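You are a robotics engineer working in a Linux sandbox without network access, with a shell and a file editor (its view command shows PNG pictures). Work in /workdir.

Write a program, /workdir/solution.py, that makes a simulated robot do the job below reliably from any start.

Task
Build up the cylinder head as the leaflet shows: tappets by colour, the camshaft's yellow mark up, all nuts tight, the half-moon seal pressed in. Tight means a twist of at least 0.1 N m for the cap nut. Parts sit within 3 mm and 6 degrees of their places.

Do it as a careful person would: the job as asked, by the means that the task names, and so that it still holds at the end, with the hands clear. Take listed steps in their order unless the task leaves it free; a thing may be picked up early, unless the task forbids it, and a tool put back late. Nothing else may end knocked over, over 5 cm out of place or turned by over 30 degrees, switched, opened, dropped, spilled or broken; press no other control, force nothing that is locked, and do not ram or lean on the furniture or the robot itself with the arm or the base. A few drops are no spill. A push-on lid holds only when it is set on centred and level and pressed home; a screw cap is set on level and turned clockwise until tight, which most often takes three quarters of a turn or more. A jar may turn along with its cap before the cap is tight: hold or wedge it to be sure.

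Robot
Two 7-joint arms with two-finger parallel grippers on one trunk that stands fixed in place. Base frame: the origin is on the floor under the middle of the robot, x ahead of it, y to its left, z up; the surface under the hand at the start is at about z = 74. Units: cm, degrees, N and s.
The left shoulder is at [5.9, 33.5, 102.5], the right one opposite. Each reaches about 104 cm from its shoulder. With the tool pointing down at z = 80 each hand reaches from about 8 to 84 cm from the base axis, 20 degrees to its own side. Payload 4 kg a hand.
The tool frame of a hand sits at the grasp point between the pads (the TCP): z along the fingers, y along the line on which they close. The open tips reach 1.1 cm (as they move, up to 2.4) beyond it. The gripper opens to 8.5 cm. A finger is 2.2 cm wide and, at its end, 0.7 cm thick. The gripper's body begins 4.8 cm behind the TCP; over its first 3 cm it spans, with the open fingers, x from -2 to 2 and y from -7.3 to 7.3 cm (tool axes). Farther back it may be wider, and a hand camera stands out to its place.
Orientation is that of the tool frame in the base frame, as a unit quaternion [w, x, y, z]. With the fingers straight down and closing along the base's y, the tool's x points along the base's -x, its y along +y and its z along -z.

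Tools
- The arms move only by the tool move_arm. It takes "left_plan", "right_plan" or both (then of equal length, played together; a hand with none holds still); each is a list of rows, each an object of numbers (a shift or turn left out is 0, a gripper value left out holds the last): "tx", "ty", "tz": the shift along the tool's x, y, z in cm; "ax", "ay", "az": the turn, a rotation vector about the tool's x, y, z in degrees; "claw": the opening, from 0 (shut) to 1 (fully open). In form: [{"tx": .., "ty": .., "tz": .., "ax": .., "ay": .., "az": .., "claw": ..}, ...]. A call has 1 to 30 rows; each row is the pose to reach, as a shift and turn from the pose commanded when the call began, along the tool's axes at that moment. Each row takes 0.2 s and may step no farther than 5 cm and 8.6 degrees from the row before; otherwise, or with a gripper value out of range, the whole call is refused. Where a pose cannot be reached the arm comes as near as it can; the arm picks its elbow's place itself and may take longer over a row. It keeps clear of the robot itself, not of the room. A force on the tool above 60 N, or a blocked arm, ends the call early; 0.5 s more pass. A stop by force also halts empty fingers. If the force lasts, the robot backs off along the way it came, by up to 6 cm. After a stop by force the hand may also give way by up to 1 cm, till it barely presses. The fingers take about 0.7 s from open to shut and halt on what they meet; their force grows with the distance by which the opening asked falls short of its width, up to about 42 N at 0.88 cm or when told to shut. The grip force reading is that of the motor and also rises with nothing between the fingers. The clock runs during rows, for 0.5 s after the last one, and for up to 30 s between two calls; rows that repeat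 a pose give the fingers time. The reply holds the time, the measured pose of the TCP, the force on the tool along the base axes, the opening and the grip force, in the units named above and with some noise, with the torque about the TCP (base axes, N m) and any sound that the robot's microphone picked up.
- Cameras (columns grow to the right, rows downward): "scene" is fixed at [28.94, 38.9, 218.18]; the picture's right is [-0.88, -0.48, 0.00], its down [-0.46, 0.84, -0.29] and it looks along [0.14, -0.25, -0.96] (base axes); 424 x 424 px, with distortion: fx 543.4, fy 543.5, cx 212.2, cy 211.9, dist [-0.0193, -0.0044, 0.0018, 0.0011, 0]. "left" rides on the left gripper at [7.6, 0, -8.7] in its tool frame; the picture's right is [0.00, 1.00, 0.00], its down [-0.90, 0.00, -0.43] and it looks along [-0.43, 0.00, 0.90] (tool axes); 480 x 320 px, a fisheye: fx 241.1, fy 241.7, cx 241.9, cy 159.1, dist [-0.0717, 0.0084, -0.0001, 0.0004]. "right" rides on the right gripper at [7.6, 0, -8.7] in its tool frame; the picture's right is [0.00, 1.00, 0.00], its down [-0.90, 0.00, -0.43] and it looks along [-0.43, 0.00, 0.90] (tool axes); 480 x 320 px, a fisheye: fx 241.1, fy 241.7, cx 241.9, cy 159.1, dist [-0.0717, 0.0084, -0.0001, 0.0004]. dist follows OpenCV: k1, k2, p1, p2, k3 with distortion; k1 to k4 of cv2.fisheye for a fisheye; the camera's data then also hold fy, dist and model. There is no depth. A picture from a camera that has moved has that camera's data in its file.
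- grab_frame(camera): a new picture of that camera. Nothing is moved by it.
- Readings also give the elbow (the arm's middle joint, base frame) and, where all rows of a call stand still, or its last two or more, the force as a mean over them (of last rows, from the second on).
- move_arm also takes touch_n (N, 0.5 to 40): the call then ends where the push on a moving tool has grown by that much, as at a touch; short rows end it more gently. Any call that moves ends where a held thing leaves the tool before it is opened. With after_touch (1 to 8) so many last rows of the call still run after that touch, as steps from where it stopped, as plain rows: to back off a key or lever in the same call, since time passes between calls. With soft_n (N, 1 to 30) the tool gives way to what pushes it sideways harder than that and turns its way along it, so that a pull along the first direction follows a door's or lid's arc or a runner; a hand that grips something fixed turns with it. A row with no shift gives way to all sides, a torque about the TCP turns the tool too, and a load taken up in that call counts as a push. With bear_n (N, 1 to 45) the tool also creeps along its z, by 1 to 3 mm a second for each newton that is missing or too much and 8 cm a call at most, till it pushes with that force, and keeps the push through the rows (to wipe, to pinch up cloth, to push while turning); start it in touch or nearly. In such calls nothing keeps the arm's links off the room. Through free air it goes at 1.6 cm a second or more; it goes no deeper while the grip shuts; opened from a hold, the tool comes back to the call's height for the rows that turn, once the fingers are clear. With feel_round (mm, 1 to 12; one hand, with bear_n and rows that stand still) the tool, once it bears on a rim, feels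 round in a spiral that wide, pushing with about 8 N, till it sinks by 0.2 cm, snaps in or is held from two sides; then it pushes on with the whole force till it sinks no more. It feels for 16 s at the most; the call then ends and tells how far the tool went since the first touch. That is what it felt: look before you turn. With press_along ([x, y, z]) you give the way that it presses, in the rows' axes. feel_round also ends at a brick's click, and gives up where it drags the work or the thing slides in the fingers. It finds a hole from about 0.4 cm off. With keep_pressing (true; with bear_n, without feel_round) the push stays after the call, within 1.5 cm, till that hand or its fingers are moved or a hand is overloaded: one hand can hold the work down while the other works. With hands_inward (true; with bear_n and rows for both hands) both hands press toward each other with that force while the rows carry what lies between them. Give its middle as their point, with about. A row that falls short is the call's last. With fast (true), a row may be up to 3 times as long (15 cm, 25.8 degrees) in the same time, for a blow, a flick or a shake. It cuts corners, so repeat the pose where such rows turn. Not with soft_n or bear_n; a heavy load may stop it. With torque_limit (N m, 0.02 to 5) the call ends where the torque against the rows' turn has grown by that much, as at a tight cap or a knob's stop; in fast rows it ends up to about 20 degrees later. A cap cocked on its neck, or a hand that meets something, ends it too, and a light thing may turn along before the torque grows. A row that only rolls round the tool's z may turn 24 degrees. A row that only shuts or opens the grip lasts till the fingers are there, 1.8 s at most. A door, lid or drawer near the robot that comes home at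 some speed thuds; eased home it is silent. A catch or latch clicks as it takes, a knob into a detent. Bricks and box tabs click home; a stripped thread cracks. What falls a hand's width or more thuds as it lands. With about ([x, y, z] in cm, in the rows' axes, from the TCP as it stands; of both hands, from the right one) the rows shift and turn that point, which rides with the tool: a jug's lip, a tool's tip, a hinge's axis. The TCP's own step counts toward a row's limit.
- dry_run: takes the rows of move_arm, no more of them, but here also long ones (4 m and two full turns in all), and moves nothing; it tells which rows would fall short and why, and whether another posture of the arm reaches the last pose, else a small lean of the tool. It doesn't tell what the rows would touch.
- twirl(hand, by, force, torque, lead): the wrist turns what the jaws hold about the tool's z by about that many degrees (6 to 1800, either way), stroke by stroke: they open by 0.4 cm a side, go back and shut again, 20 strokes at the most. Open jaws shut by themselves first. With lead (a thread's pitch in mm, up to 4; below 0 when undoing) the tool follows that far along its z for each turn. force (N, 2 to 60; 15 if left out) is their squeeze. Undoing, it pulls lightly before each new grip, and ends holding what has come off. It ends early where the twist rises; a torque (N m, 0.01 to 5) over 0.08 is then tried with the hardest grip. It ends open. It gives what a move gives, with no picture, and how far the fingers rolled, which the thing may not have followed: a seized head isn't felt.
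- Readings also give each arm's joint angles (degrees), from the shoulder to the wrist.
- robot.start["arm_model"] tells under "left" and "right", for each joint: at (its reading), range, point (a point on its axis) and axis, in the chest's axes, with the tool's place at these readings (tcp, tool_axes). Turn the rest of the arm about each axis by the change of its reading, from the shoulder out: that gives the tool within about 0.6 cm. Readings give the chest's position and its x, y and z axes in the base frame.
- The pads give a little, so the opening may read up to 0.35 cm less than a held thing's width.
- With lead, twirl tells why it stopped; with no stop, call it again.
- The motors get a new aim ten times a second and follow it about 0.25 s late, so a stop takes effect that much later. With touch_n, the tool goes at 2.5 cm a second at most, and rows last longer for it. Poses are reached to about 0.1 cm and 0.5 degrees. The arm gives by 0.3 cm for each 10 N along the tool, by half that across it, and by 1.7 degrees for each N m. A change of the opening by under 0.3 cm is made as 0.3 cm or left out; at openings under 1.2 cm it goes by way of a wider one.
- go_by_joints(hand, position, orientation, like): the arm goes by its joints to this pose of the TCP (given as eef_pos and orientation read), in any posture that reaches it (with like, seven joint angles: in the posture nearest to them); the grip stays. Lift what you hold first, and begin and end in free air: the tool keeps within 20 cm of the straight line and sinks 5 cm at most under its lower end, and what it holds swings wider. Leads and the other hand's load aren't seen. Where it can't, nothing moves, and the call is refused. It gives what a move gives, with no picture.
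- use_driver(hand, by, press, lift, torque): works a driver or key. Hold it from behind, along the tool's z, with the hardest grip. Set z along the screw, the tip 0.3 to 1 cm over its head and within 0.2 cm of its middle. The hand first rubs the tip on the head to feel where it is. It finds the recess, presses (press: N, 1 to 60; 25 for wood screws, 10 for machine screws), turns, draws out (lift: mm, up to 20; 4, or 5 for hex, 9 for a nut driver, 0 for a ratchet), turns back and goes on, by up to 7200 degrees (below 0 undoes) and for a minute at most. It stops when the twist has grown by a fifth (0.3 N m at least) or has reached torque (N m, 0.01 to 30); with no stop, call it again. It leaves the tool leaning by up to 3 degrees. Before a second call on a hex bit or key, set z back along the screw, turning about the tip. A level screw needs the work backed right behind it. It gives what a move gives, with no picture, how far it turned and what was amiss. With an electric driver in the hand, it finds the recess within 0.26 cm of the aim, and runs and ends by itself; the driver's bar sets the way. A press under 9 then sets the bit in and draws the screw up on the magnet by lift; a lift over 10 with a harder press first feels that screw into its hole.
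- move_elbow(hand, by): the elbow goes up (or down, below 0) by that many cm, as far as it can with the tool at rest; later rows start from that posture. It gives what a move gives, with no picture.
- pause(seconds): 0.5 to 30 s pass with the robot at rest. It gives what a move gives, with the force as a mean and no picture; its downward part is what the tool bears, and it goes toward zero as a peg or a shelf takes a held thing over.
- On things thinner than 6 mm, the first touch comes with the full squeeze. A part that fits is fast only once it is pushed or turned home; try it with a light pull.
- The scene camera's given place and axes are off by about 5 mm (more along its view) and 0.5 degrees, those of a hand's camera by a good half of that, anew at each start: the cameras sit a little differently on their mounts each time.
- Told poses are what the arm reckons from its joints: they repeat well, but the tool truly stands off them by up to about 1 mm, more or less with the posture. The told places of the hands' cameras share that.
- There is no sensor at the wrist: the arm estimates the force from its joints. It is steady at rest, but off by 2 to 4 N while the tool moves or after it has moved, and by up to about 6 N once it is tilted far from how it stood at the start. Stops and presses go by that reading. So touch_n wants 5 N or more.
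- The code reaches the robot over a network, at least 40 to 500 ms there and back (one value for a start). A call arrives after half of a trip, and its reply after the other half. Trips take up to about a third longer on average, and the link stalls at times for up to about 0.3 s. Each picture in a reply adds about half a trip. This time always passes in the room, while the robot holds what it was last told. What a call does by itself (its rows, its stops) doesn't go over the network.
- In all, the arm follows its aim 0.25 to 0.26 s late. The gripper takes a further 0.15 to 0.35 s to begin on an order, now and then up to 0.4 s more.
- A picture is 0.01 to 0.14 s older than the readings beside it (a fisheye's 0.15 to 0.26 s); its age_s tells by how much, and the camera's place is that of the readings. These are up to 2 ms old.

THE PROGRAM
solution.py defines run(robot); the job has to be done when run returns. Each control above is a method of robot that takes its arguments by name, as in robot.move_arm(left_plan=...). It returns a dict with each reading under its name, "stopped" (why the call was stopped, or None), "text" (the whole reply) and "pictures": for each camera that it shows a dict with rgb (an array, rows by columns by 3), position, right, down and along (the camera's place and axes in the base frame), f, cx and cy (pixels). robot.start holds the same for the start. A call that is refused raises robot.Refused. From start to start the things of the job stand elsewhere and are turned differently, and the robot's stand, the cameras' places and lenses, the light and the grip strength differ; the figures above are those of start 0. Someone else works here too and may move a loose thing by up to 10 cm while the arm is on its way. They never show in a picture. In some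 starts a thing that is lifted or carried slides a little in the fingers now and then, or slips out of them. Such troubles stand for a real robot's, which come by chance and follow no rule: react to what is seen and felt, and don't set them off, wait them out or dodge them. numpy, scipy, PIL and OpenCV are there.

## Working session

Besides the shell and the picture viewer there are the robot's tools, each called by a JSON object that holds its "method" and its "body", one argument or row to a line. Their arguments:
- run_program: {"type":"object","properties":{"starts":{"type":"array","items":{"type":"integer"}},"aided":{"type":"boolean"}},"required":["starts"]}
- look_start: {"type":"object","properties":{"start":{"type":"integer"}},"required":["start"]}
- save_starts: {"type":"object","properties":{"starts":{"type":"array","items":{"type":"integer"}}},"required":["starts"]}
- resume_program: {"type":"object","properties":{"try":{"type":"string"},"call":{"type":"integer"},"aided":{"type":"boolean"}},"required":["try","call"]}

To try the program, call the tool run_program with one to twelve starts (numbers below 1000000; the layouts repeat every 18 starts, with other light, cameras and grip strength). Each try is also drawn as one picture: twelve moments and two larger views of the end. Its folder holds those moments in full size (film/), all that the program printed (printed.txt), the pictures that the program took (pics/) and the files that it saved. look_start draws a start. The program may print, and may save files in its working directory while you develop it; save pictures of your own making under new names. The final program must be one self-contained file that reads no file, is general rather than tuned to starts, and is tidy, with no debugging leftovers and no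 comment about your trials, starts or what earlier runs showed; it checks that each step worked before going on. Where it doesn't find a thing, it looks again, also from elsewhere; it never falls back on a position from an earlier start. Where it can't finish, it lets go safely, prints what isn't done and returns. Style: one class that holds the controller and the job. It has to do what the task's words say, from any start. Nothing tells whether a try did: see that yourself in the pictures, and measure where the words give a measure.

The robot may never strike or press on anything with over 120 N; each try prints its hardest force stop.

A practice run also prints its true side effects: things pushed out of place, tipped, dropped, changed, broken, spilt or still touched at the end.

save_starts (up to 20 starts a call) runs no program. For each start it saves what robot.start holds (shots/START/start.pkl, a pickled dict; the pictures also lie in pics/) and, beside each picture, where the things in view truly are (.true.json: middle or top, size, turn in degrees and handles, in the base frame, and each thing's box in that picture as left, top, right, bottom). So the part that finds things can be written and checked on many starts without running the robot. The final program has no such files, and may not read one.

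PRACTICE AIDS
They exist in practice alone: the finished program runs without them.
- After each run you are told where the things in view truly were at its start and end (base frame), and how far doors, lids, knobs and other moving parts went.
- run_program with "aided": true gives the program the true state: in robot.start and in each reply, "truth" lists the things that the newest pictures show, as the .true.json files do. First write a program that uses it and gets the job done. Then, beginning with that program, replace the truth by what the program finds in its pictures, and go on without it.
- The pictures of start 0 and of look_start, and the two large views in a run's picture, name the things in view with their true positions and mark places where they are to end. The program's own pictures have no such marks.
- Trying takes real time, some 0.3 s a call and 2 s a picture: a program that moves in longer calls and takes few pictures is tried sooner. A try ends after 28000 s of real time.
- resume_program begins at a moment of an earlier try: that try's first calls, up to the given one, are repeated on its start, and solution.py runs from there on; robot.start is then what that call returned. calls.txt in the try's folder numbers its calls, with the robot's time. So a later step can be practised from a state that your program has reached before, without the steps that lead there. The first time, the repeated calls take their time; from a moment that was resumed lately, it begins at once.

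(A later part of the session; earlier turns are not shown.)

```bash
cd /workdir; sed -n 331,579p p3_robot.py
```

```text
        flat = at_height(place, 0) + [(x, y, 0) for x in steps for y in steps if np.hypot(x, y) < radius]
        off_head, on_wood = clearance(flat[:, None], head_boxes(self.head)[:1]), clearance(flat[:, None], self.holders) < .5
        levels = [(off_head > 0, TABLE_Z)] + [(on_wood, TABLE_Z + rise) for rise in (.8, 1.7, 2.6)]
        levels += [(off_head < .5, FLOOR_Z + rise) for rise in np.arange(-.6, 5, .6)]
        return np.vstack([flat[where] + z * UP for where, z in levels])

    def make_out(self, views, kind, place, radius):
        """What looks most like an unlisted part of this kind around a place or at its seats, in any attitude, or None."""
        step = next(step for step in self.steps if any(seat.kind == kind for seat in step))
        solids = self.solids(but=[part for part in self.loose if part.kind in set(SIZE) - {seat.kind for seat in step}])
        rise, grounds = (SIZE[kind][1] + SIZE[kind][2]) / 4, self.grounds(place, radius)
        at_seats = np.array([on_head(self.head, seat.u, seat.v, z - rise) for seat in step if not seat.done
                             for z in np.linspace(seat.z, seat.entry, 8)])
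        places = grounds + rise * UP
        gaps, least_gap = clearance(places[:, None], solids), -.5 if kind == "cap" else .4 * rise
        places = np.vstack([places[(gaps > least_gap) & ((gaps < 2.4) | (places[:, 2] < FLOOR_Z))], at_seats])
        visible = np.array([in_sight(view, places + rise * UP, solids) for view in views], bool).reshape(len(views), len(places))

        def plausible(fit):
            middle = middle_of(fit)
            free = clearance(outline(fit) if kind == "cap" else middle[None], solids) > least_gap
            borne = np.linalg.norm(grounds - middle + rise * UP, axis=1).min() < .9
            empty_bore = kind in TAPPETS and abs(fit.roll) > 135 and BORE_Z < middle[2] < FLOOR_Z + .6
            return (free and borne or np.linalg.norm(at_seats - middle, axis=1).min() < .6) and not empty_bore

        best, chosen = Record(score=FAINT), visible.sum(0) >= 2
        if kind == "cap":
            chosen &= (places[:, 2] < FLOOR_Z) | (sum(shown * (novelty_at(view, places) - .65) for view, shown in zip(views, visible)) > 0)
        for propped in (False, True):
            fits = list(filter(plausible, fit_wire_frame(views, kind, places[chosen], visible[:, chosen], propped)))
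            note("made out", place, len(views), [f for k, f in enumerate(fits) if all(flat_distance(middle_of(f), middle_of(g)) > 1 or angle_between(part_axes(f), part_axes(g)) > 60 for g in fits[:k])][:SHOW])
            best = max([best] + fits, key=lambda fit: fit.score)
            chosen &= (places[:, 2] > TABLE_Z + rise + .5) & (np.linalg.norm((places - place)[:, :2], axis=1) < 10)
            if best.score > PLAIN and middle_of(best)[2] < TABLE_Z + rise + .3:
                break
        return best if best.score > FAINT else None

    def search(self, kind):
        """Follows the hints to missing parts. With none in sight then, it looks over the bench from above and at last from close by."""
        wanted = sum(seat.kind == kind and not seat.trouble for seat in self.seats(done=False))
        hints = [hint for hint in self.hints if hint.kind == kind]
        for hint in hints:
            if len(self.listed(kind)) < wanted and not hint.followed:
                self.comb(kind, [hint.point] + [self.head.origin] * (kind == "cap"), PLAIN)
                hint.followed = True
        if not self.listed(kind):
            self.list_parts(self.overview("right") + self.overview("left"), [kind])
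        if not self.listed(kind):
            grid = [on_head(self.head, u, v, 0) for u in range(-50, 51, 20) for v in (-16, 3, 22)]
            self.comb(kind, sorted(grid, key=lambda place: flat_distance(place, hints[0].point if hints else self.head.origin)), FAINT)

    def comb(self, kind, places, least):
        """Examines one place after another till a part shows plainly, and lists the best find."""
        best = Record(score=least)
        for place in places:
            part = self.examine(kind, place, 14)
            if part and flat_distance(part.point, place) > 5:
                part = self.examine(kind, part.point, 4)
            best = part if part and part.score > best.score else best
            if best.score > PLAIN:
                break
        if best.score > least:
            for knocked_away in [part for part in self.loose if flat_distance(part.point, best.point) < 1.5 and part.kind in SIZE]:
                self.lose(knocked_away)
            best.failed = next((hint.failed for hint in self.hints if hint.kind == kind and flat_distance(hint.point, best.point) < 1), [])
            self.loose.append(best)

    def search_shaft(self):
        """Looks for the camshaft from above, and then from all sides where it was last."""
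        if not self.listed("camshaft"):
            self.list_shaft(self.overview("right") + self.overview("left"))
        if not self.listed("camshaft"):
            place = next((hint.point for hint in self.hints if hint.kind == "camshaft"), self.head.origin)
            self.list_shaft(self.look_round(at_height(place, REST_Z), 33))

    def shaft_in_saddles(self, hand, seat):
        """How far the camshaft is rolled and shifted in its saddles, taken as half a turn if its mark doesn't show; None if it isn't there."""
        shaft, views = self.part_at(seat, hand), []
        for turned in (0, 40, -40):
            target = shaft.point + 11 * unit(shaft.yaw)
            views += self.look_at(hand, target, 24, self.outward(hand, target) + turned)
            mark = fit_mark(views, shaft) if views else None
            note("mark", mark, views and fit_shaft(views, shaft, .3).score)
            if mark:
                return mark if abs(mark.roll) < 30 else Record(roll=mark.roll if mark.score > .1 else 180 * np.sign(mark.roll), shift=0.)
        return Record(roll=180., shift=0.) if views and fit_shaft(views, shaft, .3).score > .12 else None

    def look_round_head(self):
        return self.look_round(on_head(self.head, 0, 0, FLOOR_Z + 1), 23)

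    def examine(self, kind, place, radius):
        """Looks for a part around a place. A cap is as grey as the head, so there it is told by what has changed since earlier views."""
        over_head = clearance(at_height(place, 0)[None], head_boxes(self.head)[:1]) < 0
        if kind == "cap" and over_head:
            views = [changed(view, novelty=novelty(view, earlier)) for view, earlier in product(self.look_round_head(), self.bare_head)
                     if np.linalg.norm(view.place - earlier.place) < 1.5]
        else:
            views = self.look_round(at_height(place, (FLOOR_Z if over_head else TABLE_Z) + 1), 22)
        return self.make_out(views, kind, place, radius)

    def find_again(self, view, part):
        """Brings a standing part's place up to date from a view from above."""
        sights = [seen for seen in spot(view, plan_view(view, part.point, 6, 10), part.kind) if flat_distance(seen.point, part.point) < 1.5]
        below_top = .6 * UP * (part.kind == "nut")
        for seen in sights:
            exact = measure(view, changed(part, point=slide_to_height(view, seen.point, (part.point - below_top)[2]) + below_top, yaw=seen.yaw))
            if exact:
                part.point, part.yaw = exact.point, exact.yaw
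                return
        self.lose(part)
        raise Mishap(f"the {part.kind} is no longer where it was seen")

    def examine_shaft(self, shaft):
        """Measures the loose camshaft's pose and, if its mark shows, as much of its roll as one grip can make up for."""
        hand, heading, along = nearer_hand(shaft.point), self.head.yaw + wrap(shaft.yaw + 90 - self.head.yaw, 180), shaft_axes(shaft)[0]
        aslant = self.look_at(hand, shaft.point - 3 * along, 27, heading, 0)
        views = self.look_at(hand, shaft.point + 11 * along, 26, heading) + self.look_at(hand, shaft.point - 2 * along, 27, heading)
        fit = views and climb_shaft([edge_map(view, "camshaft", .5) for view in views + aslant], shaft.point, along, (.3, .15, .07, .03))
        note("NOTE close", fit)
        if not fit or fit.score < .23:
            self.lose(shaft)
            raise Mishap("the camshaft is no longer where it was seen")
        if abs(fit.point[2] - REST_Z) < .35 and abs(fit.pitch) < 1.5:
            fit = changed(fit, point=at_height(fit.point, REST_Z), pitch=0.)
        fit = fit_shaft(views, fit, .6)
        mark = fit_mark(views, fit)
        shaft.point, shaft.yaw, shaft.pitch = fit.point, fit.yaw, fit.pitch
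        shaft.roll = float(np.clip(mark.roll, -12, 12)) if mark else 0.
        if mark and abs(mark.roll) < 30 and abs(mark.shift) < .3:
            shaft.point = shaft.point + mark.shift / 2 * along

    # ------------------------------------------------------------ planning

    def holders_around(self, part):
        """The wooden holders, as far as the gripper must keep off them when it takes this part."""
        raised = part.kind == "camshaft" or middle_of(part)[2] - extent(part)[2] / 2 > TABLE_Z + .5
        holders = [b for b in self.holders if clearance(at_height(part.point, TABLE_Z)[None], [b]) > (.5 if raised else -1.3)]
        if part.kind == "seal" and stands_upright(part) and len(holders) < len(self.holders):
            holders.append(box(part.point - .1 * UP, part.yaw, 5.5, .4))
        return holders

    def best_grasp(self, hands, part, ways, obstacles, least_room):
        """The best of these grips that one of the hands can reach and see into with this much room to spare, or None."""
        near = [b for b in obstacles if clearance(part.point[None], [b]) < 28 and b.point[2] > part.point[2] - 4]
        tall = [b for b in near if b.point[2] > part.point[2] + 2]
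        ends = [part.point + side * (STUD_V if part.kind == "cap" else 0) * unit(part.yaw) for side in (-1, 1)]
        poses = [grip_pose(part, grip) for grip in ways]
        fingers = np.array([carried(gripper_points(grip.gap)[:100], [pose])[0] for grip, pose in zip(ways, poses)]).reshape(-1, 100, 3)
        hopefuls, best = [], None
        for hand, (grip, (point, axes), room) in product(hands, zip(ways, poses, clearance(fingers, near))):
            if room > least_room:
                roll = abs(self.wrist_roll(hand, point, axes))
                cost = grip.cost + roll / 600 + .3 * (roll > 145) - .1 * SIDE[hand] * np.sign(point[1])
                cost += sum(max(1 - angle_between(axes, tried) / 45, 0) for tried in part.failed)
                hopefuls.append(Record(hand=hand, part=part, grip=grip, room=min(room, AMPLE_ROOM), cost=cost))
        for grasp in sorted(hopefuls, key=lambda grasp: grasp.cost - grasp.room):
            if best and grasp.room - grasp.cost <= best.score:
                break
            point, axes = grip_pose(part, grasp.grip)
            needed = max(least_room, best.score + grasp.cost if best else least_room)
            for back in (0, 1.5, 3, 5, 8, HOVER):
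                if grasp.room > needed:
                    placed = carried(gripper_points(grasp.grip.gap), [grip_pose(part, grasp.grip, back)])[0]
                    grasp.room = min(grasp.room, float(clearance(placed, near))) if placed[:, 2].min() > TABLE_Z + .05 else -1
            if grasp.room > needed and all(self.reachable(grasp.hand, point - back * axes[:, 2], axes, .5) for back in (0, HOVER)):
                camera = point + axes @ (CAMERA_IN_TOOL - 2 * UP)
                blind = clearance(np.vstack([np.linspace(end, camera, 12)[2:] for end in ends]), tall) < .7
                grasp.score = grasp.room - grasp.cost - .2 * blind
                if (part.examined or not blind) and (best is None or grasp.score > best.score):
                    best = grasp
        return best

    def fitting_hands(self, seat):
        return [hand for hand in HANDS if self.reachable(hand, on_head(self.head, seat.u, seat.v, 93.), tool_axes(0), .8)]

    def best_drag(self, part, obstacles, least_room):
        """A way to slide a part with the finger tips to where it can be gripped with more room, or None."""
        ways, rim, best = list(cramped_grips(part, leans=[0])), outline(part), None
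        for distance, direction in product((.7, 1.4, 2.1, 2.8), range(0, 360, 30)):
            shift = distance * unit(self.head.yaw + direction)
            if least_room < .6 and clearance(np.vstack([rim + shift / 2, rim + 1.1 * shift]), obstacles) > 0:
                onward = self.best_grasp(HANDS, changed(part, point=part.point + shift, failed=[]), ways, obstacles, least_room)
                stroke = finger_stroke(part, shift)
                swept = [changed(b, point=b.point - share * stroke) for b in obstacles for share in (0, .5, 1)]
                drag = onward and self.best_grasp(HANDS, part, list(dragging_grips(part)), swept, .05)
                if drag:
                    best, least_room = changed(drag, stroke=stroke), onward.room + .1
        return best

    def shaft_grasp(self, seat, shaft):
        """The best grasp with which to fit the camshaft or, if it has strayed, to put it back where it lay at first."""
        strayed = self.shaft_at_first and flat_distance(shaft.point, self.shaft_at_first.point) > 1
        ways, solids = [grip for grip in grips(shaft) if grip.fitting or strayed], self.solids(but=[shaft])
        for obstacles, least_room in ((solids + self.holders_around(shaft), .3), (solids, 0.)):
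            grasp = self.best_grasp(self.fitting_hands(seat), changed(shaft, examined=True), ways, obstacles, least_room)
            if grasp:
                return changed(grasp, part=shaft, manner="direct" if grasp.grip.fitting else "indirect")
        self.lose(shaft)
        raise Mishap("no grip was found for the camshaft")

    def grasp_in_manner(self, manner, seat, part):
        hands, failures = self.fitting_hands(seat) if manner == "direct" else HANDS, len(part.failed)
        solids = self.solids(but=[part])
        obstacles = solids + self.holders_around(part)
        if manner == "direct" and stands_upright(part) and failures < 2:
            return self.best_grasp(hands, part, [grip for grip in grips(part) if grip.fitting], obstacles, .3)
        if manner == "indirect" and failures < 3:
            return self.best_grasp(hands, part, grips(part), obstacles, .3)
        if not part.examined:
            return None
        if manner == "cramped":
            return self.best_grasp(hands, part, grips(part) + list(cramped_grips(part)), obstacles, .15 + .1 * min(failures, 3))
        if manner == "drag" and part.kind != "seal" and failures < 5:
            return self.best_drag(part, obstacles, .25 + .1 * min(failures, 3))
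        if manner == "by feel":
            return self.best_grasp(hands, part, grips(part) + list(cramped_grips(part)), solids, -.2)

    def choose_grasp(self, seat, parts):
        """The best grasp that leads straight to the seat, or else the best with which to bring a part to a better place."""
        for manner in ("direct", "indirect", "cramped", "drag", "by feel"):
            options = list(filter(None, (self.grasp_in_manner(manner, seat, part) for part in parts)))
            if options:
                return changed(max(options, key=lambda option: option.score), manner=manner)
        if parts[0].examined:
            self.forget(parts[0])
            self.stuck.append(parts[0])
            raise Trouble(f"the {seat.name} can't be gripped where it lies")
        self.lose(parts[0])
        raise Mishap(f"no grip was found for the {seat.name}")

    def choose_spot(self, hold, takers, avoid=()):
        """A pose in which to set the held part down on bare mat, from which one of the takers can go on with it; or None."""
        bench, kind, roll = self.bench, hold.part.kind, hold.grip.release
        bare = cv2.distanceTransform(bench.mat.astype(np.uint8), cv2.DIST_L2, 5) / bench.scale
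        spots = bench.points[::4, ::4][bare[::4, ::4] > 3]
        spots = spots[head_coordinates(self.head, spots)[1] > -20]
        obstacles = self.solids() + self.holders
        room = clearance(spots[:, None], obstacles + [box(point, 0, 2, 2) for point in avoid])
        worth = np.minimum(room, 4 + SIZE[kind][0] / 2) - np.linalg.norm(spots - self.pose(hold.hand)[0], axis=1) / 40
        heading = heading_and_swing(turn([roll, 0, 0]) @ hold.grip.axes)[0]
        onward = [grip for grip in grips(new_part(kind, None, 0., roll)) if grip.fitting or not grip.square]
        for place in spots[np.argsort(-worth)]:
            near = [hand for hand in takers if self.reachable(hand, at_height(place, 88), tool_axes(self.outward(hand, place)), 1.5)]
            for wrist in (0, 45, -45, 90, -90, 135, -135) if near else ():
                part = resting(kind, place, self.outward(hold.hand, place) + wrist - heading, roll)
                settled = part if is_fallen(part) else resting(kind, place, part.yaw)
                arriving = self.best_grasp([hold.hand], changed(part, point=part.point + UP), [hold.grip], obstacles, 1.)
                if arriving and self.best_grasp(near, settled, onward, obstacles, 1.):
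                    return part
```

```bash
cd /workdir; cat p2d_bench.py; cat x_over.py
```

```text
# ---------------------------------------------------------------- the bench

def box(point, yaw, length, width, lean=0.):
    """An obstacle, given by the middle of its top face. With lean, its top stands off across its length."""
    return Record(point=np.array(point, float), yaw=yaw, half=np.array([length, width]) / 2, lean=lean)


def clearance(points, boxes):
    """The least distance to the boxes for each set of points; below zero where one lies inside."""
    least = np.full(points.shape[:-2], np.inf)
    for b in boxes:
        offset = points - b.point
        across = offset @ unit(b.yaw + 90) - b.lean * (points[..., 2] - TABLE_Z)
        excess = np.stack([np.abs(offset @ unit(b.yaw)) - b.half[0], np.abs(across) - b.half[1], offset[..., 2]], -1)
        distance = np.linalg.norm(np.maximum(excess, 0), axis=-1) + np.minimum(excess.max(-1), 0)
        least = np.minimum(least, distance.min(-1))
    return least


def in_sight(view, points, boxes):
    """Whether a view shows these points from close by, with none of the boxes in front of them but for thin ones."""
    distances = np.linalg.norm(view.place - points, axis=1)
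    seen = in_picture(view, points, 12, True) & (distances < 36)
    lines = points[seen, None] + ((view.place - points) / distances[:, None])[seen, None] * np.arange(.7, 13, .9)[:, None]
    seen[seen] = clearance(lines, [b for b in boxes if b.half.max() > .5 and b.point[2] > FLOOR_Z - 1]) > .1
    return seen


def map_bench(views):
    """Which cells of the bench top show bare mat, wood and white paper."""
    plans = [plan_view(view, np.array([60., 0., TABLE_Z]), 75, 2) for view in views]
    points = plans[0].points
    seen = np.array([in_picture(view, points, 8, True) & (np.linalg.norm(points - view.place, axis=2) < 58) for view in views])
    light = np.array([strength(plan.rgb, "light") for plan in plans])
    level = np.percentile(light[seen], 30)
    grey = np.array([np.ptp(plan.rgb, axis=2) for plan in plans]) < .2 * light + 5
    wood = np.array([colour_mask(sample(view, points + 1.5 * UP), "wood") for view in views])

    def share(mask):
        return (mask & seen).sum(0) / np.maximum(seen.sum(0), 1)

    mat = share(grey & (light < 1.55 * level))
    return Record(points=points, scale=2, valid=seen.any(0), mat=mat > .3,
                  wood=share(wood) > .5, paper=(share(light > 1.8 * level) > .5) & (mat < .3))


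def wooden_holders(bench):
    """The tray, the camshaft's rest and the seal's stand."""
    found = []
    for blob in blobs(bench, closed(bench, bench.wood, 3.5) > .5, 4, 400):
        (x, y), (length, width), yaw = cv2.minAreaRect(blob.points[:, :2].astype(np.float32))
        found.append(box((x, y, 78.5 if max(length, width) > 2 * min(length, width) + 4 else 76.2), yaw, length - .4, width - .4))
    return found


def leaflet(bench, head):
    """The leaflet's stand, from the longest straight edge at which paper begins behind the head."""
    u, v = np.meshgrid(np.arange(-45, 45, .5), np.arange(10, 36, .25), indexing="ij")
    points = on_head(head, u[..., None], v[..., None], TABLE_Z)
    cells = ((points - bench.points[0, 0]) * bench.scale).astype(np.float32)
    paper = cv2.morphologyEx(closed(bench, bench.paper, 2), cv2.MORPH_OPEN, disc(bench, 2.5))
    paper = cv2.remap(paper, cells[..., 0], cells[..., 1], cv2.INTER_LINEAR) > .5
    edge = points[np.arange(len(u)), paper.argmax(1)][paper.any(1)]
    best = edge[:0]
    for a, b in zip(edge, edge[25:]):
        near = edge[np.abs((edge - a) @ unit(bearing(b - a) + 90)) < .7]
        best = near if len(near) > len(best) else best
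    if len(best) < 30:
        return []
    yaw = bearing(best[0] - best[-1])
    return [box(at_height((best[0] + best[-1]) / 2 + 9.5 * unit(yaw + 90), 101), yaw, flat_distance(best[0], best[-1]) + 2, 20, .45)]


def part_boxes(part):
    if part.kind != "camshaft":
        length, width, height = extent(part)
        return [box(middle_of(part) + height / 2 * UP, part.yaw, length, width)]
    drums = [((SHAFT_TIP + SHAFT_MARK) / 2, SHAFT_MARK - SHAFT_TIP, SHAFT_RADIUS), (SHAFT_MARK, 1., FLANGE_RADIUS)]
    drums += [(u - SHAFT_SEAT_U, 1.2, 1.5) for u, _ in BORES]
    return [box(part.point + u * part_axes(part)[:, 0] + top * radius * UP, part.yaw, length, width * radius)
            for u, length, radius in drums for top, width in ((.65, 2), (1, 1.5))]


def head_boxes(head):
    """The head's floor, walls, bolted feet, saddles and studs."""
    length, width = HEAD_HALF
    blocks = [(0, 0, FLOOR_Z, 2 * length, 2 * width)]
    for side in (-1, 1):
        blocks += [(0, side * (width - .4), RIM_Z, 2 * length, .8), (side * (length - .4), 0, RIM_Z, .8, 2 * width),
                   (side * 11, 0, 75.3, 4, 17.4), (side * 11, 0, 76.1, 1.4, 16.6)]
        blocks += [(u, side * STUD_V, STUD_Z, .75, .75) for u in SADDLES]
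    blocks += [(u, 0, RIM_Z, 1.8, 7.4) for u in SADDLES]
    return [box(on_head(head, u, v, z), head.yaw + 90, along, across) for u, v, z, along, across in blocks]


# ---------------------------------------------------------------- grips

# For each kind: headings from the part's yaw, width, and how far the tips go below the part's point.
# The first grip of a kind, with the tool upright, is the one with which it is fitted.
GRIPS = {"red": [(range(0, 360, 15), 2.7, .7)], "blue": [(range(0, 360, 15), 3., .7)],
         "cap": [((90, 270), 7.4, 1.5), ((0, 180), 1.8, 1.3)], "nut": [(range(0, 360, 60), 1.5, .95)],
         "seal": [((90, 270), 3.8, .65), ((0, 180), 1.6, .95)]}
JAW_MARGIN, AMPLE_ROOM = 1., 1.2


def new_grip(axes, point, width, cost, **fields):
    """A way to hold a part, with the tool's axes and TCP in the part's frame.

    The jaws come down with `gap` between them and must shut to between `least` and `width`.
    `release` is the roll in which the part is set down from this grip.
    """
    usual = dict(gap=min(width + JAW_MARGIN, FULL_OPENING), least=width - .4, release=0., fitting=False, square=True)
    return Record(axes=axes, point=point, width=width, cost=cost, **{**usual, **fields})


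def grips(part):
    if part.kind == "camshaft":
        return [shaft_grip(u, SHAFT_RADIUS, heading, lean) for u, heading, lean in product((0, -3.8, -4.6), (0, 180), range(-36, 37, 12))]
    return list(righting_grips(part.kind, part.roll) if is_fallen(part) else upright_grips(part.kind))


def shaft_grip(station, radius, heading, lean):
    """A grip across the camshaft this far along it, with the tool turned about it by `lean`."""
    axes = turn([lean, 0, 0]) @ tool_axes(heading)
    point = station * unit(0) + (.9 - tip_reach(2 * radius)) * axes[:, 2]
    return new_grip(axes, point, 2 * radius, np.sqrt(abs(lean) / 12) + 1.5 * (station != 0), fitting=station == 0, release=-lean)


def upright_grips(kind):
    slants = product((0, 10, -10, 20, -20, 30, -30), (0., .5, -.5))
    for (tilt, shift), (number, (headings, width, depth)) in product(slants, enumerate(GRIPS[kind])):
        fitting = number == 0 and tilt == 0 and shift == 0
        depth += .25 if kind in TAPPETS and not fitting else 0
        spare = .15 if kind in ("nut", "cap") else .4
        beyond = min(depth / 2, (depth / 2 + spare - 1.1 * np.sin(np.radians(abs(tilt)))) / np.cos(np.radians(tilt)))
        for heading in headings:
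            axes = tool_axes(heading, tilt)
            point = axes @ [shift, 0, beyond - tip_reach(width)] - depth / 2 * UP
            yield new_grip(axes, point, width, abs(tilt) / 100 + abs(shift) / 2, fitting=fitting)


def righting_grips(kind, roll):
    """Grips across a fallen part's length, from which it can be set down nearer to upright."""
    length, _, height = extent(new_part(kind, None, 0., roll))
    depth = .6 if kind == "seal" else SIZE[kind][2] / 2
    above_ground = depth if abs(roll) > 135 else height / 2
    for heading, tilt in product((90, 270), (15, -15, 25, -25, 40, -40)):
        beyond = min(.7, (above_ground - .12 - .6 * np.sin(np.radians(abs(tilt)))) / np.cos(np.radians(tilt)))
        axes = turn([-roll, 0, 0]) @ tool_axes(heading, tilt)
        release = next(r for r in (0, 15, -15, 90, -90, 180) if (turn([r, 0, 0]) @ axes)[2, 2] < -np.cos(np.radians(51)))
        if abs(release) < abs(roll) - 30:
            yield new_grip(axes, axes @ [.5 * np.sign(tilt), 0, beyond - tip_reach(length)] - depth * UP, length + .2,
                           abs(release) / 60 + abs(tilt) / 400, least=length - .7, release=release, square=False)


def skew(kind, closing):
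    """The angle by which the jaws' line, given in a part's frame, misses a pair of parallel faces."""
    along = np.abs(closing) if kind in ("cap", "seal") else (np.hypot(closing[0], closing[1]), abs(closing[2]))
    return np.degrees(np.arccos(min(max(along), 1)))


def cramped_grips(part, leans=range(-40, 41, 10)):
    """Grips at all angles and with the jaws barely open, to get a part out of a tight spot as it lies.

    The pads have to reach nearly to where the part is widest, or they would slide off it.
    """
    frame, edges, height = part_axes(changed(part, yaw=0.)), wire_frame(part.kind).edges[:, 0], extent(part)[2]
    for heading, tilt, lean in product(range(0, 360, 15), range(-40, 41, 10), leans):
        axes = frame.T @ tool_axes(heading, tilt, lean)
        x, y, z = (edges @ axes).T
        slant = skew(part.kind, axes[:, 1]) / 50 + abs(lean) / 80 + abs(tilt) / 400
        for shift, beyond in product((0, .4, -.4, .75, -.75) + ((2, -2) if np.ptp(x) > 5 else ()), (.4, -.1, .6 - height / 2)):
            near, gripped = np.abs(x - shift) < 1.7, y[(np.abs(x - shift) < 1.1) & (z < beyond - .1)]
            missed = np.ptp(y[near]) - np.ptp(gripped) if len(gripped) else np.inf
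            width = np.ceil(20 * np.abs(y[near & (z < beyond + .3)]).max(initial=.75)) / 10
            if missed < .6 and width < 8:
                yield new_grip(axes, axes @ [shift, 0, beyond - tip_reach(width)] - SIZE[part.kind][2] / 2 * UP, width + .2,
                               slant + 3 * missed + min(abs(shift), 1) ** 2 / 3 - beyond / 10, gap=width + .5,
                               least=min(SIZE[part.kind]) - .5, release=90 * round(part.roll / 90), square=False)


def finger_stroke(part, shift):
    """How far fingers on top of a part must go to shift it: twice as far where it rolls."""
    rolls = part.kind in TAPPETS and abs(wrap(part.roll, 180)) > 45
    return shift + rolls * (shift @ unit(part.yaw)) * unit(part.yaw)


def dragging_grips(part):
    """Ways to set the shut fingers on top of a part."""
    frame = part_axes(changed(part, yaw=0.))
    for heading, x, y in product(range(0, 360, 10), (0, .5, -.5, 1, -1), (0, .35, -.35, .7, -.7)):
        axes = frame.T @ tool_axes(heading)
        point = axes @ [x, y, -tip_reach(0) - extent(part)[2] / 2] - SIZE[part.kind][2] / 2 * UP
        yield new_grip(axes, point, 0., x ** 2 / 3 + y ** 2 / 1.5, gap=0.)


def grip_pose(part, grip, back=0.):
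    """The tool's pose for a grip, drawn back along the fingers."""
    frame = part_axes(part)
    axes = frame @ grip.axes
    return part.point + frame @ grip.point - back * axes[:, 2], axes


@lru_cache(None)
def gripper_points(opening):
    """Points on the fingers, their links, the gripper's body and its camera, in the tool's frame and from the tips up."""
    tip, half = tip_reach(opening), opening / 2
    # Each piece by its first and last cross-section: least and greatest x, least and greatest y, and z.
    pieces = [((-1.1, 1.1, half, half + .7, tip), (-1.1, 1.1, half, half + .7, tip - .6)),
              ((-1, 1, half + .1, half + 1.15, tip - 1), (-1, 1, half + .1, half + 1.2, tip - 3.6)),
              ((-2, 2, half, half + 1.4, tip - 3.9), (-1.5, 1.5, half, half + 2.7, tip - 4.4)),
              ((-2, 2, half, half + 3.1, tip - 5.1), (-2, 2, half, 6.5 + .08 * opening, -6.1 - .2 * opening)),
              ((-2, 2, 0, 6.6, -7.3), (-3.8, 3.8, 0, 3.8, -10)),
              ((-6, -2, 0, 2.5, -8), (-6, -2, 0, 2.5, -12)),
              ((6.4, 9.3, 0, 1.5, -8.3), (6.4, 9.3, 0, 1.5, -12)),
              ((-6, 9.3, 0, 5, -13), (-5.5, 5.5, 0, 5.5, -25))]
    points = []
    for first, last in pieces:
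        spacing = 1.1 if first[4] > -13 else 2.
        for level, (x0, x1, y0, y1, z) in enumerate(np.linspace(first, last, 2 + int((first[4] - last[4]) / spacing))):
            xs, ys = (np.linspace(low, high, 2 + int((high - low - .01) / spacing)) for low, high in ((x0, x1), (y0, y1)))
            points += [(x, side * y, z) for x, y, side in product(xs, ys, (-1, 1)) if level == 0 or x in (x0, x1) or y == y1]
    return np.array(points)


def carried(points, poses):
    """Points of the tool's frame at each of the poses."""
    return np.array([point + points @ axes.T for point, axes in poses])

def main(j):
    rng = np.random.default_rng(int(j.robot.start['pictures']['left']['rgb'].sum()))
    oldplay = j.play; oldins = j.insert; cur = []; dropped = []
    DROP = PROFILES[rng.integers(len(PROFILES))]; log(DROP)
    if not DROP['seal']: j.steps[3:] = [[], []]
    for s in j.steps[3]: s.z = s.rest
    def insert(seat):
        if rng.random() < DROP[seat.kind] - dropped.count(seat.name):
            cur[:] = [seat, rng.uniform(seat.entry + .5, 95)]
        dropped.append(seat.name)
        try: return oldins(seat)
        finally: cur.clear()
    j.insert = insert
    def play(hand, poses, opening=None, **o):
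        if cur and j.held and hand == j.held.hand:
            seat, z = cur
            ks = [k for k, (p, a) in enumerate(poses) if flat_distance(p + a @ j.held.offset, j.part_at(seat).point) < .5 and (p + a @ j.held.offset)[2] < z]
            if ks:
                k = ks[0]; cur.clear()
                oldplay(hand, poses[:k], opening, **o); start, axes = j.pose(hand); rows = []
                for point, target in (poses[k:k + 2] + [poses[min(k + 1, len(poses) - 1)]]):
                    row = dict(zip(("tx", "ty", "tz", "ax", "ay", "az"), np.r_[axes.T @ (point - start), turn_of(axes.T @ target)].tolist())); rows.append(row)
                for row in rows: row['claw'] = min((j.held.opening + .6) / 8.5, 1)
                j.reading = j.robot.move_arm(**{hand + '_plan': rows}); note('NOTE drop', seat.name, j.held_part().point[2])
                j.lose(j.held_part()); j.held = None
                raise Mishap('dropped')
        return oldplay(hand, poses, opening, **o)
    j.play = play
    oldmo = j.make_out
    def mo(views, kind, place, radius):
        r = oldmo(views, kind, place, radius)
        N = {'red': 'exhaust tappet', 'blue': 'inlet tappet', 'cap': 'bearing cap', 'nut': 'cap nut', 'seal': 'half-moon seal', 'camshaft': 'camshaft'}[kind]
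        known = [middle_of(p) for p in j.listed(kind) + [j.part_at(s) for s in j.seats(True) if s.kind == kind]]
        tr = {tuple(t['centre']): t for e in PX.log[-14:] for t in e[2].get('truth', []) if t['name'] == N and all(np.linalg.norm(k - t['centre']) > .8 for k in known)}
        uv = lambda p: np.r_[head_coordinates(j.head, p), p[2]].round(1)
        note('TRUTH', [(uv(t['centre']), t['yaw'], t['tilt']) for t in tr.values()], r and (uv(middle_of(r)), round(r.yaw), round(r.roll), round(r.pitch), r.score))
        return r
    j.make_out = mo
    oldcomb = j.comb
    j.comb = lambda kind, places, least: oldcomb(kind, places[:5], least)
    j.build()
PROFILES = [dict(red=0, blue=0, cap=0, nut=.6, seal=3, camshaft=0)] * 2 + [dict(red=.4, blue=.4, cap=1.3, nut=0, seal=0, camshaft=0)]
BUDGET = 6500
```

```bash
cd /workdir; ls runs | tail -12; cat gs.py; timeout 600 python3 gs.py 025 nut 2>&1 | cut -c1-220 | head -120
```

```text
024_start27
024_start31
024_start34
024_start47
025_start1
025_start13
025_start14
025_start2
025_start4
025_start6
025_start8
025_start9
# gs.py NNN kinds : outcome of each grasp of an examined part in the head
import sys,re,glob
for d in sorted(glob.glob('runs/%s_start%s'%(sys.argv[1],sys.argv[3] if len(sys.argv)>3 else '*'))):
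    L=open(d+'/log.txt').read().split('\n'); tr=None; cur=None
    for l in L:
        m=re.search(r'#(\d+) TRUTH (\[.*?\]\]|\[\]) (.*)',l)
        if m: tr=m
        m=re.search(r'^\[\d+-(\d+) .*approach.*?\{(\w+) \{(\w+) \[[-\d.]+,[-\d.]+,([\d.]+)\].*score=.*(grip\(.*?\)).*room=([-\d.]+).*manner=([a-z ]+)',l)
        if m and re.search(sys.argv[2],m.group(3)) and float(m.group(4))>80:
            cur='%s #%s %s %s %s r%s %s:'%(d.split('start')[1],m.group(1),m.group(3),re.sub(r'\.0\b','',tr.group(3)).replace('[','').replace(']',''),m.group(5)[4:],m.group(6),m.group(7))
            if 'drag' in cur: print(cur); cur=None
        elif cur:
            m=re.search(r'NOTE (met|opening) (.*)|!! call \d+ \w+ (.{30})',l)
            if m: cur+=' '+m.group(0)[5:]
            if re.search(r'\] pick ',l):
                if 'RAISED' in l or len(sys.argv)>4: print(cur,'FAIL' if 'RAISED' in l else 'ok')
                cur=None
13 #442 nut -12,-4.1,82.7,22,90,0,0.37 (11,w2.2,c1.30) r0.21 cramped: opening 0.0 2.2 FAIL
14 #622 nut -11.3,4.4,82.7,-87,90,0,0.45 (179,w0.0,c0.33) r0.06 drag:
14 #646 nut -11.3,4.4,82.7,-88,90,0,0.38 (45,w2.0,c0.21) r-0.17 by feel: met [0.06,-0.42,1.1] FAIL
14 #673 nut -11.3,4.3,82.7,-88,90,0,0.39 (19,w2.5,c0.79) r-0.19 by feel: met [0.0,0.76,2.01] FAIL
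14 #703 nut -11.3,4.4,82.7,-86,90,0,0.41 (-179,w2.3,c0.43) r-0.19 by feel: met [0.08,0.45,2.16] FAIL
14 #732 nut -11.3,4.4,82.7,-86,90,0,0.38 (180,w2.0,c1.16) r-0.19 by feel: met [0.09,-0.04,1.16] FAIL
14 #758 nut -11.3,4.4,82.7,-86,90,0,0.39 (-39,w2.4,c1.24) r-0.18 by feel: met [0.31,-0.96,1.49] FAIL
14 #785 nut -11.3,4.3,82.7,-86,90,0,0.39 (0,w2.3,c1.00) r0.01 by feel: met [0.17,-0.32,0.88] FAIL
14 #813 nut -11.3,4.4,82.7,-87,90,0,0.39 (54,w2.2,c0.60) r-0.2 by feel: met [-0.32,-0.17,0.87] FAIL
14 #842 nut -11.3,4.3,82.7,-88,90,0,0.39 (140,w2.4,c1.24) r-0.2 by feel: met [0.2,-1.05,1.5] FAIL
14 #869 nut -11.3,4.4,82.7,-87,90,0,0.4 (179,w2.4,c0.96) r-0.15 by feel: met [0.16,-0.27,0.46] FAIL
14 #896 nut -11.3,4.4,82.7,-86,90,0,0.39 (0,w2.0,c1.16) r-0.18 by feel: met [0.11,-0.03,1.14] FAIL
14 #924 nut -11.3,4.3,82.7,-86,90,0,0.41 (-10,w2.1,c0.98) r-0.2 by feel: met [0.17,0.1,0.97] FAIL
14 #990 nut -11.3,4.3,82.7,-85,90,0,0.38 (-179,w2.3,c0.43) r-0.19 by feel: met [-0.0,-0.15,1.52] FAIL
14 #1017 nut -11.3,4.3,82.7,-86,90,0,0.38 (0,w2.3,c0.43) r-0.2 by feel: met [0.12,0.44,2.08] FAIL
14 #1043 nut -11.3,4.4,82.7,-88,90,0,0.44 (0,w2.4,c0.96) r-0.15 by feel: met [0.17,-0.34,0.47] FAIL
14 #1072 nut -11.3,4.4,82.7,-87,90,0,0.38 (-160,w2.5,c0.79) r-0.2 by feel: met [-0.12,0.51,2.1] FAIL
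14 #1098 nut -11.3,4.4,82.7,-86,90,0,0.39 (45,w2.0,c0.68) r-0.18 by feel: met [0.06,0.74,1.93] FAIL
14 #1125 nut -11.3,4.4,82.7,-88,90,0,0.38 (-39,w2.4,c1.24) r-0.19 by feel: met [0.26,-0.87,1.51] FAIL
14 #1153 nut -11.3,4.4,82.7,-88,90,0,0.39 (180,w2.0,c1.16) r-0.2 by feel: met [0.05,-0.04,1.14] FAIL
14 #1183 nut -11.3,4.4,82.7,-88,90,0,0.39 (140,w2.4,c1.24) r-0.19 by feel: met [0.23,-0.94,1.48] FAIL
14 #1211 nut -11.3,4.3,82.7,-88,90,0,0.38 (45,w2.0,c1.28) r-0.2 by feel: met [-0.11,-0.33,1.14] FAIL
14 #1237 nut -11.3,4.4,82.7,-88,90,0,0.38 (0,w2.0,c0.87) r-0.2 by feel: met [0.09,0.03,1.84] FAIL
14 #1266 nut -11.3,4.3,82.7,-88,90,0,0.39 (-54,w2.4,c0.89) r-0.2 by feel: opening 0.0 2.4 FAIL
14 #1356 nut 11.4,-2.6,82.7,-45,90,0,0.35 (29,w1.7,c0.27) r-0.16 by feel: met [-0.09,0.21,0.72] FAIL
14 #1385 nut 11.4,-2.5,82.7,139,90,0,0.35 (150,w1.7,c0.27) r-0.14 by feel: met [-0.02,0.08,0.48] FAIL
14 #1413 nut 11.4,-2.6,82.7,-43,90,0,0.3 (-160,w1.7,c0.27) r-0.16 by feel: opening 0.21 1.7 FAIL
14 #1444 nut 11.3,-2.4,82.7,133,90,0,0.37 (-20,w1.9,c1.04) r-0.14 by feel: opening 0.21 1.9 FAIL
14 #1689 nut -11.1,4.5,82.7,-82,90,0,0.45 (146,w2.3,c1.25) r-0.2 by feel: met [0.39,-1.04,1.79] FAIL
14 #1716 nut -11.1,4.6,82.7,-80,90,0,0.44 (-40,w1.7,c0.30) r-0.2 by feel: met [0.38,-1.18,1.62] FAIL
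14 #1746 nut -11,4.5,82.7,-81,90,0,0.44 (-135,w2.1,c0.75) r-0.19 by feel: met [0.0,0.78,2.26] FAIL
14 #1776 nut -11.1,4.5,82.7,-80,90,0,0.43 (180,w1.7,c0.01) r-0.19 by feel: met [0.12,-0.01,3.84] FAIL
14 #1804 nut -11.1,4.5,82.7,-82,90,0,0.44 (139,w2.0,c0.88) r-0.2 by feel: met [0.56,-1.3,1.64] FAIL
14 #1831 nut -11.1,4.6,82.7,-81,90,0,0.43 (-9,w1.7,c0.09) r-0.19 by feel: met [0.02,-0.29,1.49] FAIL
14 #1859 nut -11.1,4.6,82.7,-80,90,0,0.44 (-170,w1.7,c0.09) r-0.2 by feel: met [0.12,0.22,1.46] FAIL
14 #1886 nut -11.1,4.5,82.7,-79,90,0,0.43 (45,w2.1,c0.93) r-0.11 by feel: met [-0.11,1.2,2.06] FAIL
14 #1913 nut -11.1,4.6,82.7,-82,90,0,0.43 (90,w2.1,c1.06) r-0.15 by feel: met [0.26,1.24,2.5] FAIL
14 #1942 nut -11.1,4.6,82.7,-80,90,0,0.44 (19,w1.7,c0.27) r-0.2 by feel: ll 1946 move_arm stopped in row 2 (right hand): FAIL
14 #1968 nut -11,4.5,82.7,-81,90,0,0.43 (45,w2.0,c0.93) r-0.2 by feel: met [0.09,-0.39,0.97] FAIL
14 #1995 nut -11.1,4.5,82.7,-82,90,0,0.44 (45,w2.0,c1.11) r-0.2 by feel: met [-0.1,0.97,1.52] FAIL
14 #2022 nut -11.1,4.5,82.7,-83,90,0,0.43 (-135,w2.0,c0.93) r-0.2 by feel: met [0.35,-1.94,2.43] FAIL
14 #2051 nut -11.1,4.5,82.7,-82,90,0,0.45 (-40,w2.0,c0.90) r-0.17 by feel: met [0.32,-1.13,1.49] FAIL
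14 #2080 nut -11.1,4.5,82.7,-81,90,0,0.44 (145,w2.3,c0.34) r-0.17 by feel: met [0.36,0.04,2.11] FAIL
14 #2107 nut -11.1,4.5,82.7,-81,90,0,0.43 (14,w2.5,c1.72) r-0.19 by feel: met [-0.17,-0.03,0.79] FAIL
14 #2137 nut -11.1,4.5,82.7,-81,90,0,0.43 (139,w2.1,c1.43) r-0.18 by feel: met [-0.01,-1.16,1.31] FAIL
14 #2164 nut -11.1,4.5,82.7,-80,90,0,0.44 (-89,w2.1,c0.17) r-0.18 by feel: met [0.27,0.06,2.16] FAIL
2 #560 nut -10.4,4.9,82.5,-45,0,0,0.31 (15,w2.0,c0.54) r-0.18 by feel: met [0.08,0.01,2.15] FAIL
2 #587 nut -10.4,4.9,82.5,70,180,0,0.33 (135,w2.0,c0.22) r-0.18 by feel: met [-0.05,0.26,1.69] FAIL
2 #617 nut -10.4,4.9,82.5,78,0,0,0.26 (75,w2.0,c0.54) r-0.18 by feel: met [0.07,0.14,2.09] FAIL
2 #646 nut -10.4,5,82.5,69,180,0,0.31 (-45,w2.0,c0.22) r-0.18 by feel: met [-0.07,0.25,1.67] FAIL
2 #672 nut -10.3,4.9,82.5,71,0,0,0.29 (-75,w1.8,c0.80) r-0.13 by feel: met [-0.25,0.03,1.44] FAIL
2 #699 nut -10.4,4.9,82.5,-43,0,0,0.29 (-15,w1.9,c1.19) r-0.17 by feel: met [-0.01,-0.38,1.57] FAIL
2 #729 nut -10.4,4.9,82.5,71,0,0,0.27 (105,w1.8,c0.80) r-0.13 by feel: met [-0.28,0.11,1.42] FAIL
2 #758 nut -10.5,4.9,82.5,128,180,0,0.32 (15,w2.2,c0.68) r-0.19 by feel: met [0.3,-1.1,1.33] FAIL
2 #785 nut -10.4,4.9,82.5,78,0,0,0.28 (-105,w2.0,c0.54) r-0.18 by feel: met [0.09,-0.09,2.12] FAIL
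2 #814 nut -10.4,4.8,82.5,-176,0,0,0.29 (-30,w2.2,c0.81) r-0.19 by feel: met [0.19,-0.42,2.03] FAIL
2 #841 nut -10.4,4.9,82.5,7,0,0,0.28 (-59,w2.3,c1.91) r-0.17 by feel: met [0.1,-0.96,1.44] FAIL
2 #1188 nut -10.5,4.9,82.3,167,90,0,0.28 (-89,w2.3,c1.95) r-0.19 by feel: met [0.28,-0.22,0.19] FAIL
2 #1217 nut -10.3,4.8,82.5,-46,0,0,0.29 (165,w1.9,c1.19) r-0.17 by feel: met [0.07,-0.34,1.57] FAIL
2 #1243 nut -10.4,4.9,82.5,-46,0,0,0.37 (15,w2.0,c0.54) r-0.18 by feel: met [-0.02,-0.01,2.13] FAIL
2 #1271 nut -10.4,4.8,82.5,-46,0,0,0.29 (-15,w1.9,c1.19) r-0.17 by feel: met [0.04,-0.36,1.54] FAIL
2 #1301 nut -10.4,4.9,82.7,-108,90,0,0.29 (179,w2.2,c1.38) r-0.1 by feel: met [-0.05,-0.58,1.09] FAIL
2 #1330 nut -10.4,4.9,82.5,68,0,0,0.3 (105,w2.2,c0.88) r-0.15 by feel: met [0.43,-0.44,2.54] FAIL
2 #1359 nut -10.5,4.8,82.5,118,180,0,0.3 (0,w2.2,c0.45) r-0.19 by feel: met [0.15,-0.68,1.62] FAIL
2 #1388 nut -10.4,4.9,82.5,-178,0,0,0.27 (-30,w2.0,c0.56) r-0.18 by feel: met [-0.0,-0.03,2.1] FAIL
2 #1415 nut -10.4,4.8,82.5,-43,0,0,0.28 (15,w2.0,c0.54) r-0.19 by feel: met [-0.02,0.05,2.12] FAIL
2 #1444 nut -10.4,4.9,82.5,-55,0,0,0.35 (0,w2.3,c1.91) r-0.17 by feel: met [-0.19,-0.98,1.51] FAIL
2 #1473 nut -10.3,4.7,82.7,70,90,0,0.29 (-169,w2.0,c1.54) r-0.18 by feel: met [-0.25,-0.12,1.0] FAIL
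2 #1503 nut -10.3,4.9,82.5,78,0,0,0.25 (29,w2.0,c1.35) r-0.19 by feel: met [-0.31,-0.21,1.7] FAIL
6 #524 nut -1.2,4.7,82.5,8,180,0,0.32 (100,w0.0,c0.41) r0.09 drag:
6 #552 nut -2.2,4.3,82.7,159,90,0,0.37 (0,w0.0,c0.08) r0.13 drag:
6 #576 nut -2.2,3.6,82.7,167,90,0,0.42 (-170,w1.7,c0.11) r-0.19 by feel: met [0.3,-0.03,1.45] FAIL
6 #605 nut -2.2,3.5,82.7,166,90,0,0.41 (9,w1.9,c0.93) r-0.17 by feel: met [0.21,-0.23,1.36] FAIL
6 #632 nut -2.2,3.6,82.7,166,90,0,0.41 (168,w2.3,c0.82) r-0.19 by feel: met [-0.15,0.23,1.11] FAIL
6 #662 nut -2.2,3.6,82.7,168,90,0,0.41 (-22,w2.3,c0.85) r-0.19 by feel: met [-0.07,-0.05,0.9] FAIL
6 #688 nut -2.2,3.6,82.7,166,90,0,0.4 (-170,w1.7,c0.11) r-0.19 by feel: met [0.24,-0.05,1.44] FAIL
6 #715 nut -2.2,3.6,82.7,168,90,0,0.39 (157,w2.3,c0.85) r-0.2 by feel: met [-0.09,-0.1,0.88] FAIL
6 #743 nut -2.2,3.6,82.7,167,90,0,0.39 (-165,w2.4,c1.12) r-0.19 by feel: met [0.28,-0.16,1.68] FAIL
6 #772 nut -2.2,3.6,82.7,166,90,0,0.39 (9,w1.7,c0.09) r-0.19 by feel: met [0.28,-0.06,1.62] FAIL
6 #798 nut -2.2,3.6,82.7,169,90,0,0.4 (-180,w2.4,c1.82) r-0.18 by feel: met [0.51,-1.13,2.13] FAIL
6 #826 nut -2.2,3.6,82.7,166,90,0,0.4 (-11,w2.3,c0.82) r-0.2 by feel: met [-0.04,0.12,1.14] FAIL
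6 #852 nut -2.2,3.6,82.7,168,90,0,0.39 (-170,w1.9,c0.93) r-0.18 by feel: met [0.24,-0.29,1.38] FAIL
6 #914 nut -2.3,-3,82.7,172,90,0,0.38 (179,w0.0,c0.16) r0.49 drag:
6 #962 nut -2.2,3.6,82.7,166,90,0,0.4 (14,w2.4,c1.12) r-0.19 by feel: met [0.24,-0.21,1.66] FAIL
6 #1009 nut -2.5,-2.9,82.7,172,90,0,0.39 (0,w0.0,c0.16) r0.52 drag:
6 #1057 nut -2.2,3.5,82.7,166,90,0,0.41 (9,w1.9,c0.93) r-0.18 by feel: met [0.15,-0.25,1.18] FAIL
6 #1084 nut -2.2,3.6,82.7,166,90,0,0.41 (-170,w1.7,c0.09) r-0.19 by feel: met [0.26,0.01,1.64] FAIL
6 #1131 nut -2.5,-2.9,82.7,171,90,0,0.37 (-180,w0.0,c0.00) r0.15 drag:
6 #1174 nut -2.2,3.6,82.7,166,90,0,0.42 (-165,w2.4,c1.12) r-0.2 by feel: met [0.27,-0.25,1.69] FAIL
6 #1223 nut -2.5,-2.9,82.7,171,90,0,0.39 (0,w0.0,c0.00) r0.15 drag:
6 #1270 nut -2.2,3.6,82.7,166,90,0,0.4 (9,w1.7,c0.09) r-0.19 by feel: met [0.28,-0.02,1.64] FAIL
6 #1298 nut -2.2,3.6,82.7,168,90,0,0.42 (0,w2.2,c1.52) r-0.2 by feel: met [0.14,0.03,0.98] FAIL
6 #1325 nut -2.2,3.6,82.7,166,90,0,0.42 (-157,w2.3,c2.60) r-0.15 by feel: met [0.1,-0.19,0.5] FAIL
6 #1355 nut -2.2,3.6,82.7,168,90,0,0.4 (14,w2.4,c1.12) r-0.2 by feel: met [0.23,-0.22,1.67] FAIL
6 #1404 nut -2.4,-2.8,82.7,169,90,0,0.37 (143,w2.4,c0.79) r-0.19 by feel: met [-0.28,-0.34,1.15] FAIL
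6 #1450 nut -2.2,3.6,82.7,166,90,0,0.41 (-165,w2.4,c1.12) r-0.19 by feel: met [0.15,-0.17,1.67] FAIL
6 #1478 nut -2.2,3.6,82.7,167,90,0,0.4 (180,w2.1,c1.61) r-0.13 by feel: met [-0.13,-0.25,0.61] FAIL
6 #1637 nut -2.4,-2.8,82.7,168,90,0,0.36 (-36,w2.4,c0.79) r-0.18 by feel: met [-0.26,-0.33,1.21] FAIL
6 #1689 nut -2.2,3.6,82.7,166,90,0,0.43 (9,w1.7,c0.09) r-0.19 by feel: met [0.25,-0.05,1.62] FAIL
6 #1716 nut -2.2,3.6,82.7,165,90,0,0.42 (-170,w1.7,c0.09) r-0.2 by feel: met [0.28,-0.04,1.62] FAIL
6 #1746 nut -2.2,3.6,82.7,168,90,0,0.42 (14,w2.5,c1.86) r-0.18 by feel: met [0.45,-0.01,1.53] FAIL
6 #1793 nut -2.4,-2.7,82.7,169,90,0,0.37 (-19,w2.5,c1.58) r-0.15 by feel: met [-0.3,-0.08,1.36] FAIL
6 #1842 nut -2.2,3.6,82.7,169,90,0,0.42 (-180,w2.4,c1.82) r-0.19 by feel: met [0.53,-1.08,2.18] FAIL
6 #1871 nut -2.2,3.6,82.7,168,90,0,0.41 (29,w2.0,c1.60) r-0.2 by feel: met [0.73,-0.77,1.56] FAIL
6 #1898 nut -2.2,3.6,82.7,166,90,0,0.42 (-152,w2.4,c2.73) r-0.19 by feel: met [0.13,-0.6,1.55] FAIL
6 #1926 nut -2.2,3.6,82.7,166,90,0,0.43 (-157,w2.3,c2.60) r-0.15 by feel: met [0.1,-0.23,0.49] FAIL
6 #1954 nut -2.2,3.6,82.7,167,90,0,0.42 (27,w2.4,c2.73) r-0.19 by feel: met [0.09,-0.53,1.55] FAIL
6 #1981 nut -2.2,3.6,82.7,166,90,0,0.41 (-165,w2.5,c1.86) r-0.19 by feel: met [0.42,-0.11,1.57] FAIL
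6 #2063 nut -2.2,3.6,82.7,169,90,0,0.42 (-22,w2.4,c1.60) r-0.2 by feel: met [-0.17,0.46,1.02] FAIL
6 #2090 nut -2.2,3.6,82.7,169,90,0,0.41 (-180,w2.4,c1.82) r-0.19 by feel: met [0.55,-1.12,2.06] FAIL
6 #2116 nut -2.2,3.6,82.7,166,90,0,0.41 (-170,w1.7,c0.09) r-0.2 by feel: met [0.27,-0.06,1.65] FAIL
6 #2145 nut -2.2,3.6,82.7,168,90,0,0.43 (9,w2.0,c1.75) r-0.2 by feel: met [0.17,-0.3,1.56] FAIL
6 #2174 nut -2.2,3.6,82.7,168,90,0,0.42 (9,w1.7,c0.11) r-0.19 by feel: met [0.23,-0.05,1.43] FAIL
6 #2203 nut -2.2,3.6,82.7,166,90,0,0.43 (27,w2.4,c2.73) r-0.2 by feel: met [0.17,-0.57,1.57] FAIL
6 #2230 nut -2.2,3.6,82.7,168,90,0,0.44 (-152,w2.4,c2.73) r-0.18 by feel: met [0.12,-0.55,1.55] FAIL
6 #2258 nut -2.2,3.6,82.7,169,90,0,0.41 (-170,w2.0,c1.75) r-0.16 by feel: met [0.12,-0.41,1.73] FAIL
8 #654 nut 4.5,1.7,82.7,-142,90,0,0.38 (180,w0.0,c0.41) r0.32 drag:
8 #679 nut 4.5,1.7,82.7,-140,90,0,0.39 (180,w0.0,c0.41) r0.19 drag:
8 #705 nut 4.8,1.9,82.7,-142,90,0,0.42 (11,w2.3,c0.77) r-0.13 by feel: met [0.22,-0.02,1.06] FAIL
8 #734 nut 4.8,1.9,82.7,-143,90,0,0.38 (-159,w2.0,c1.02) r-0.15 by feel: met [0.33,0.12,0.74] FAIL
```

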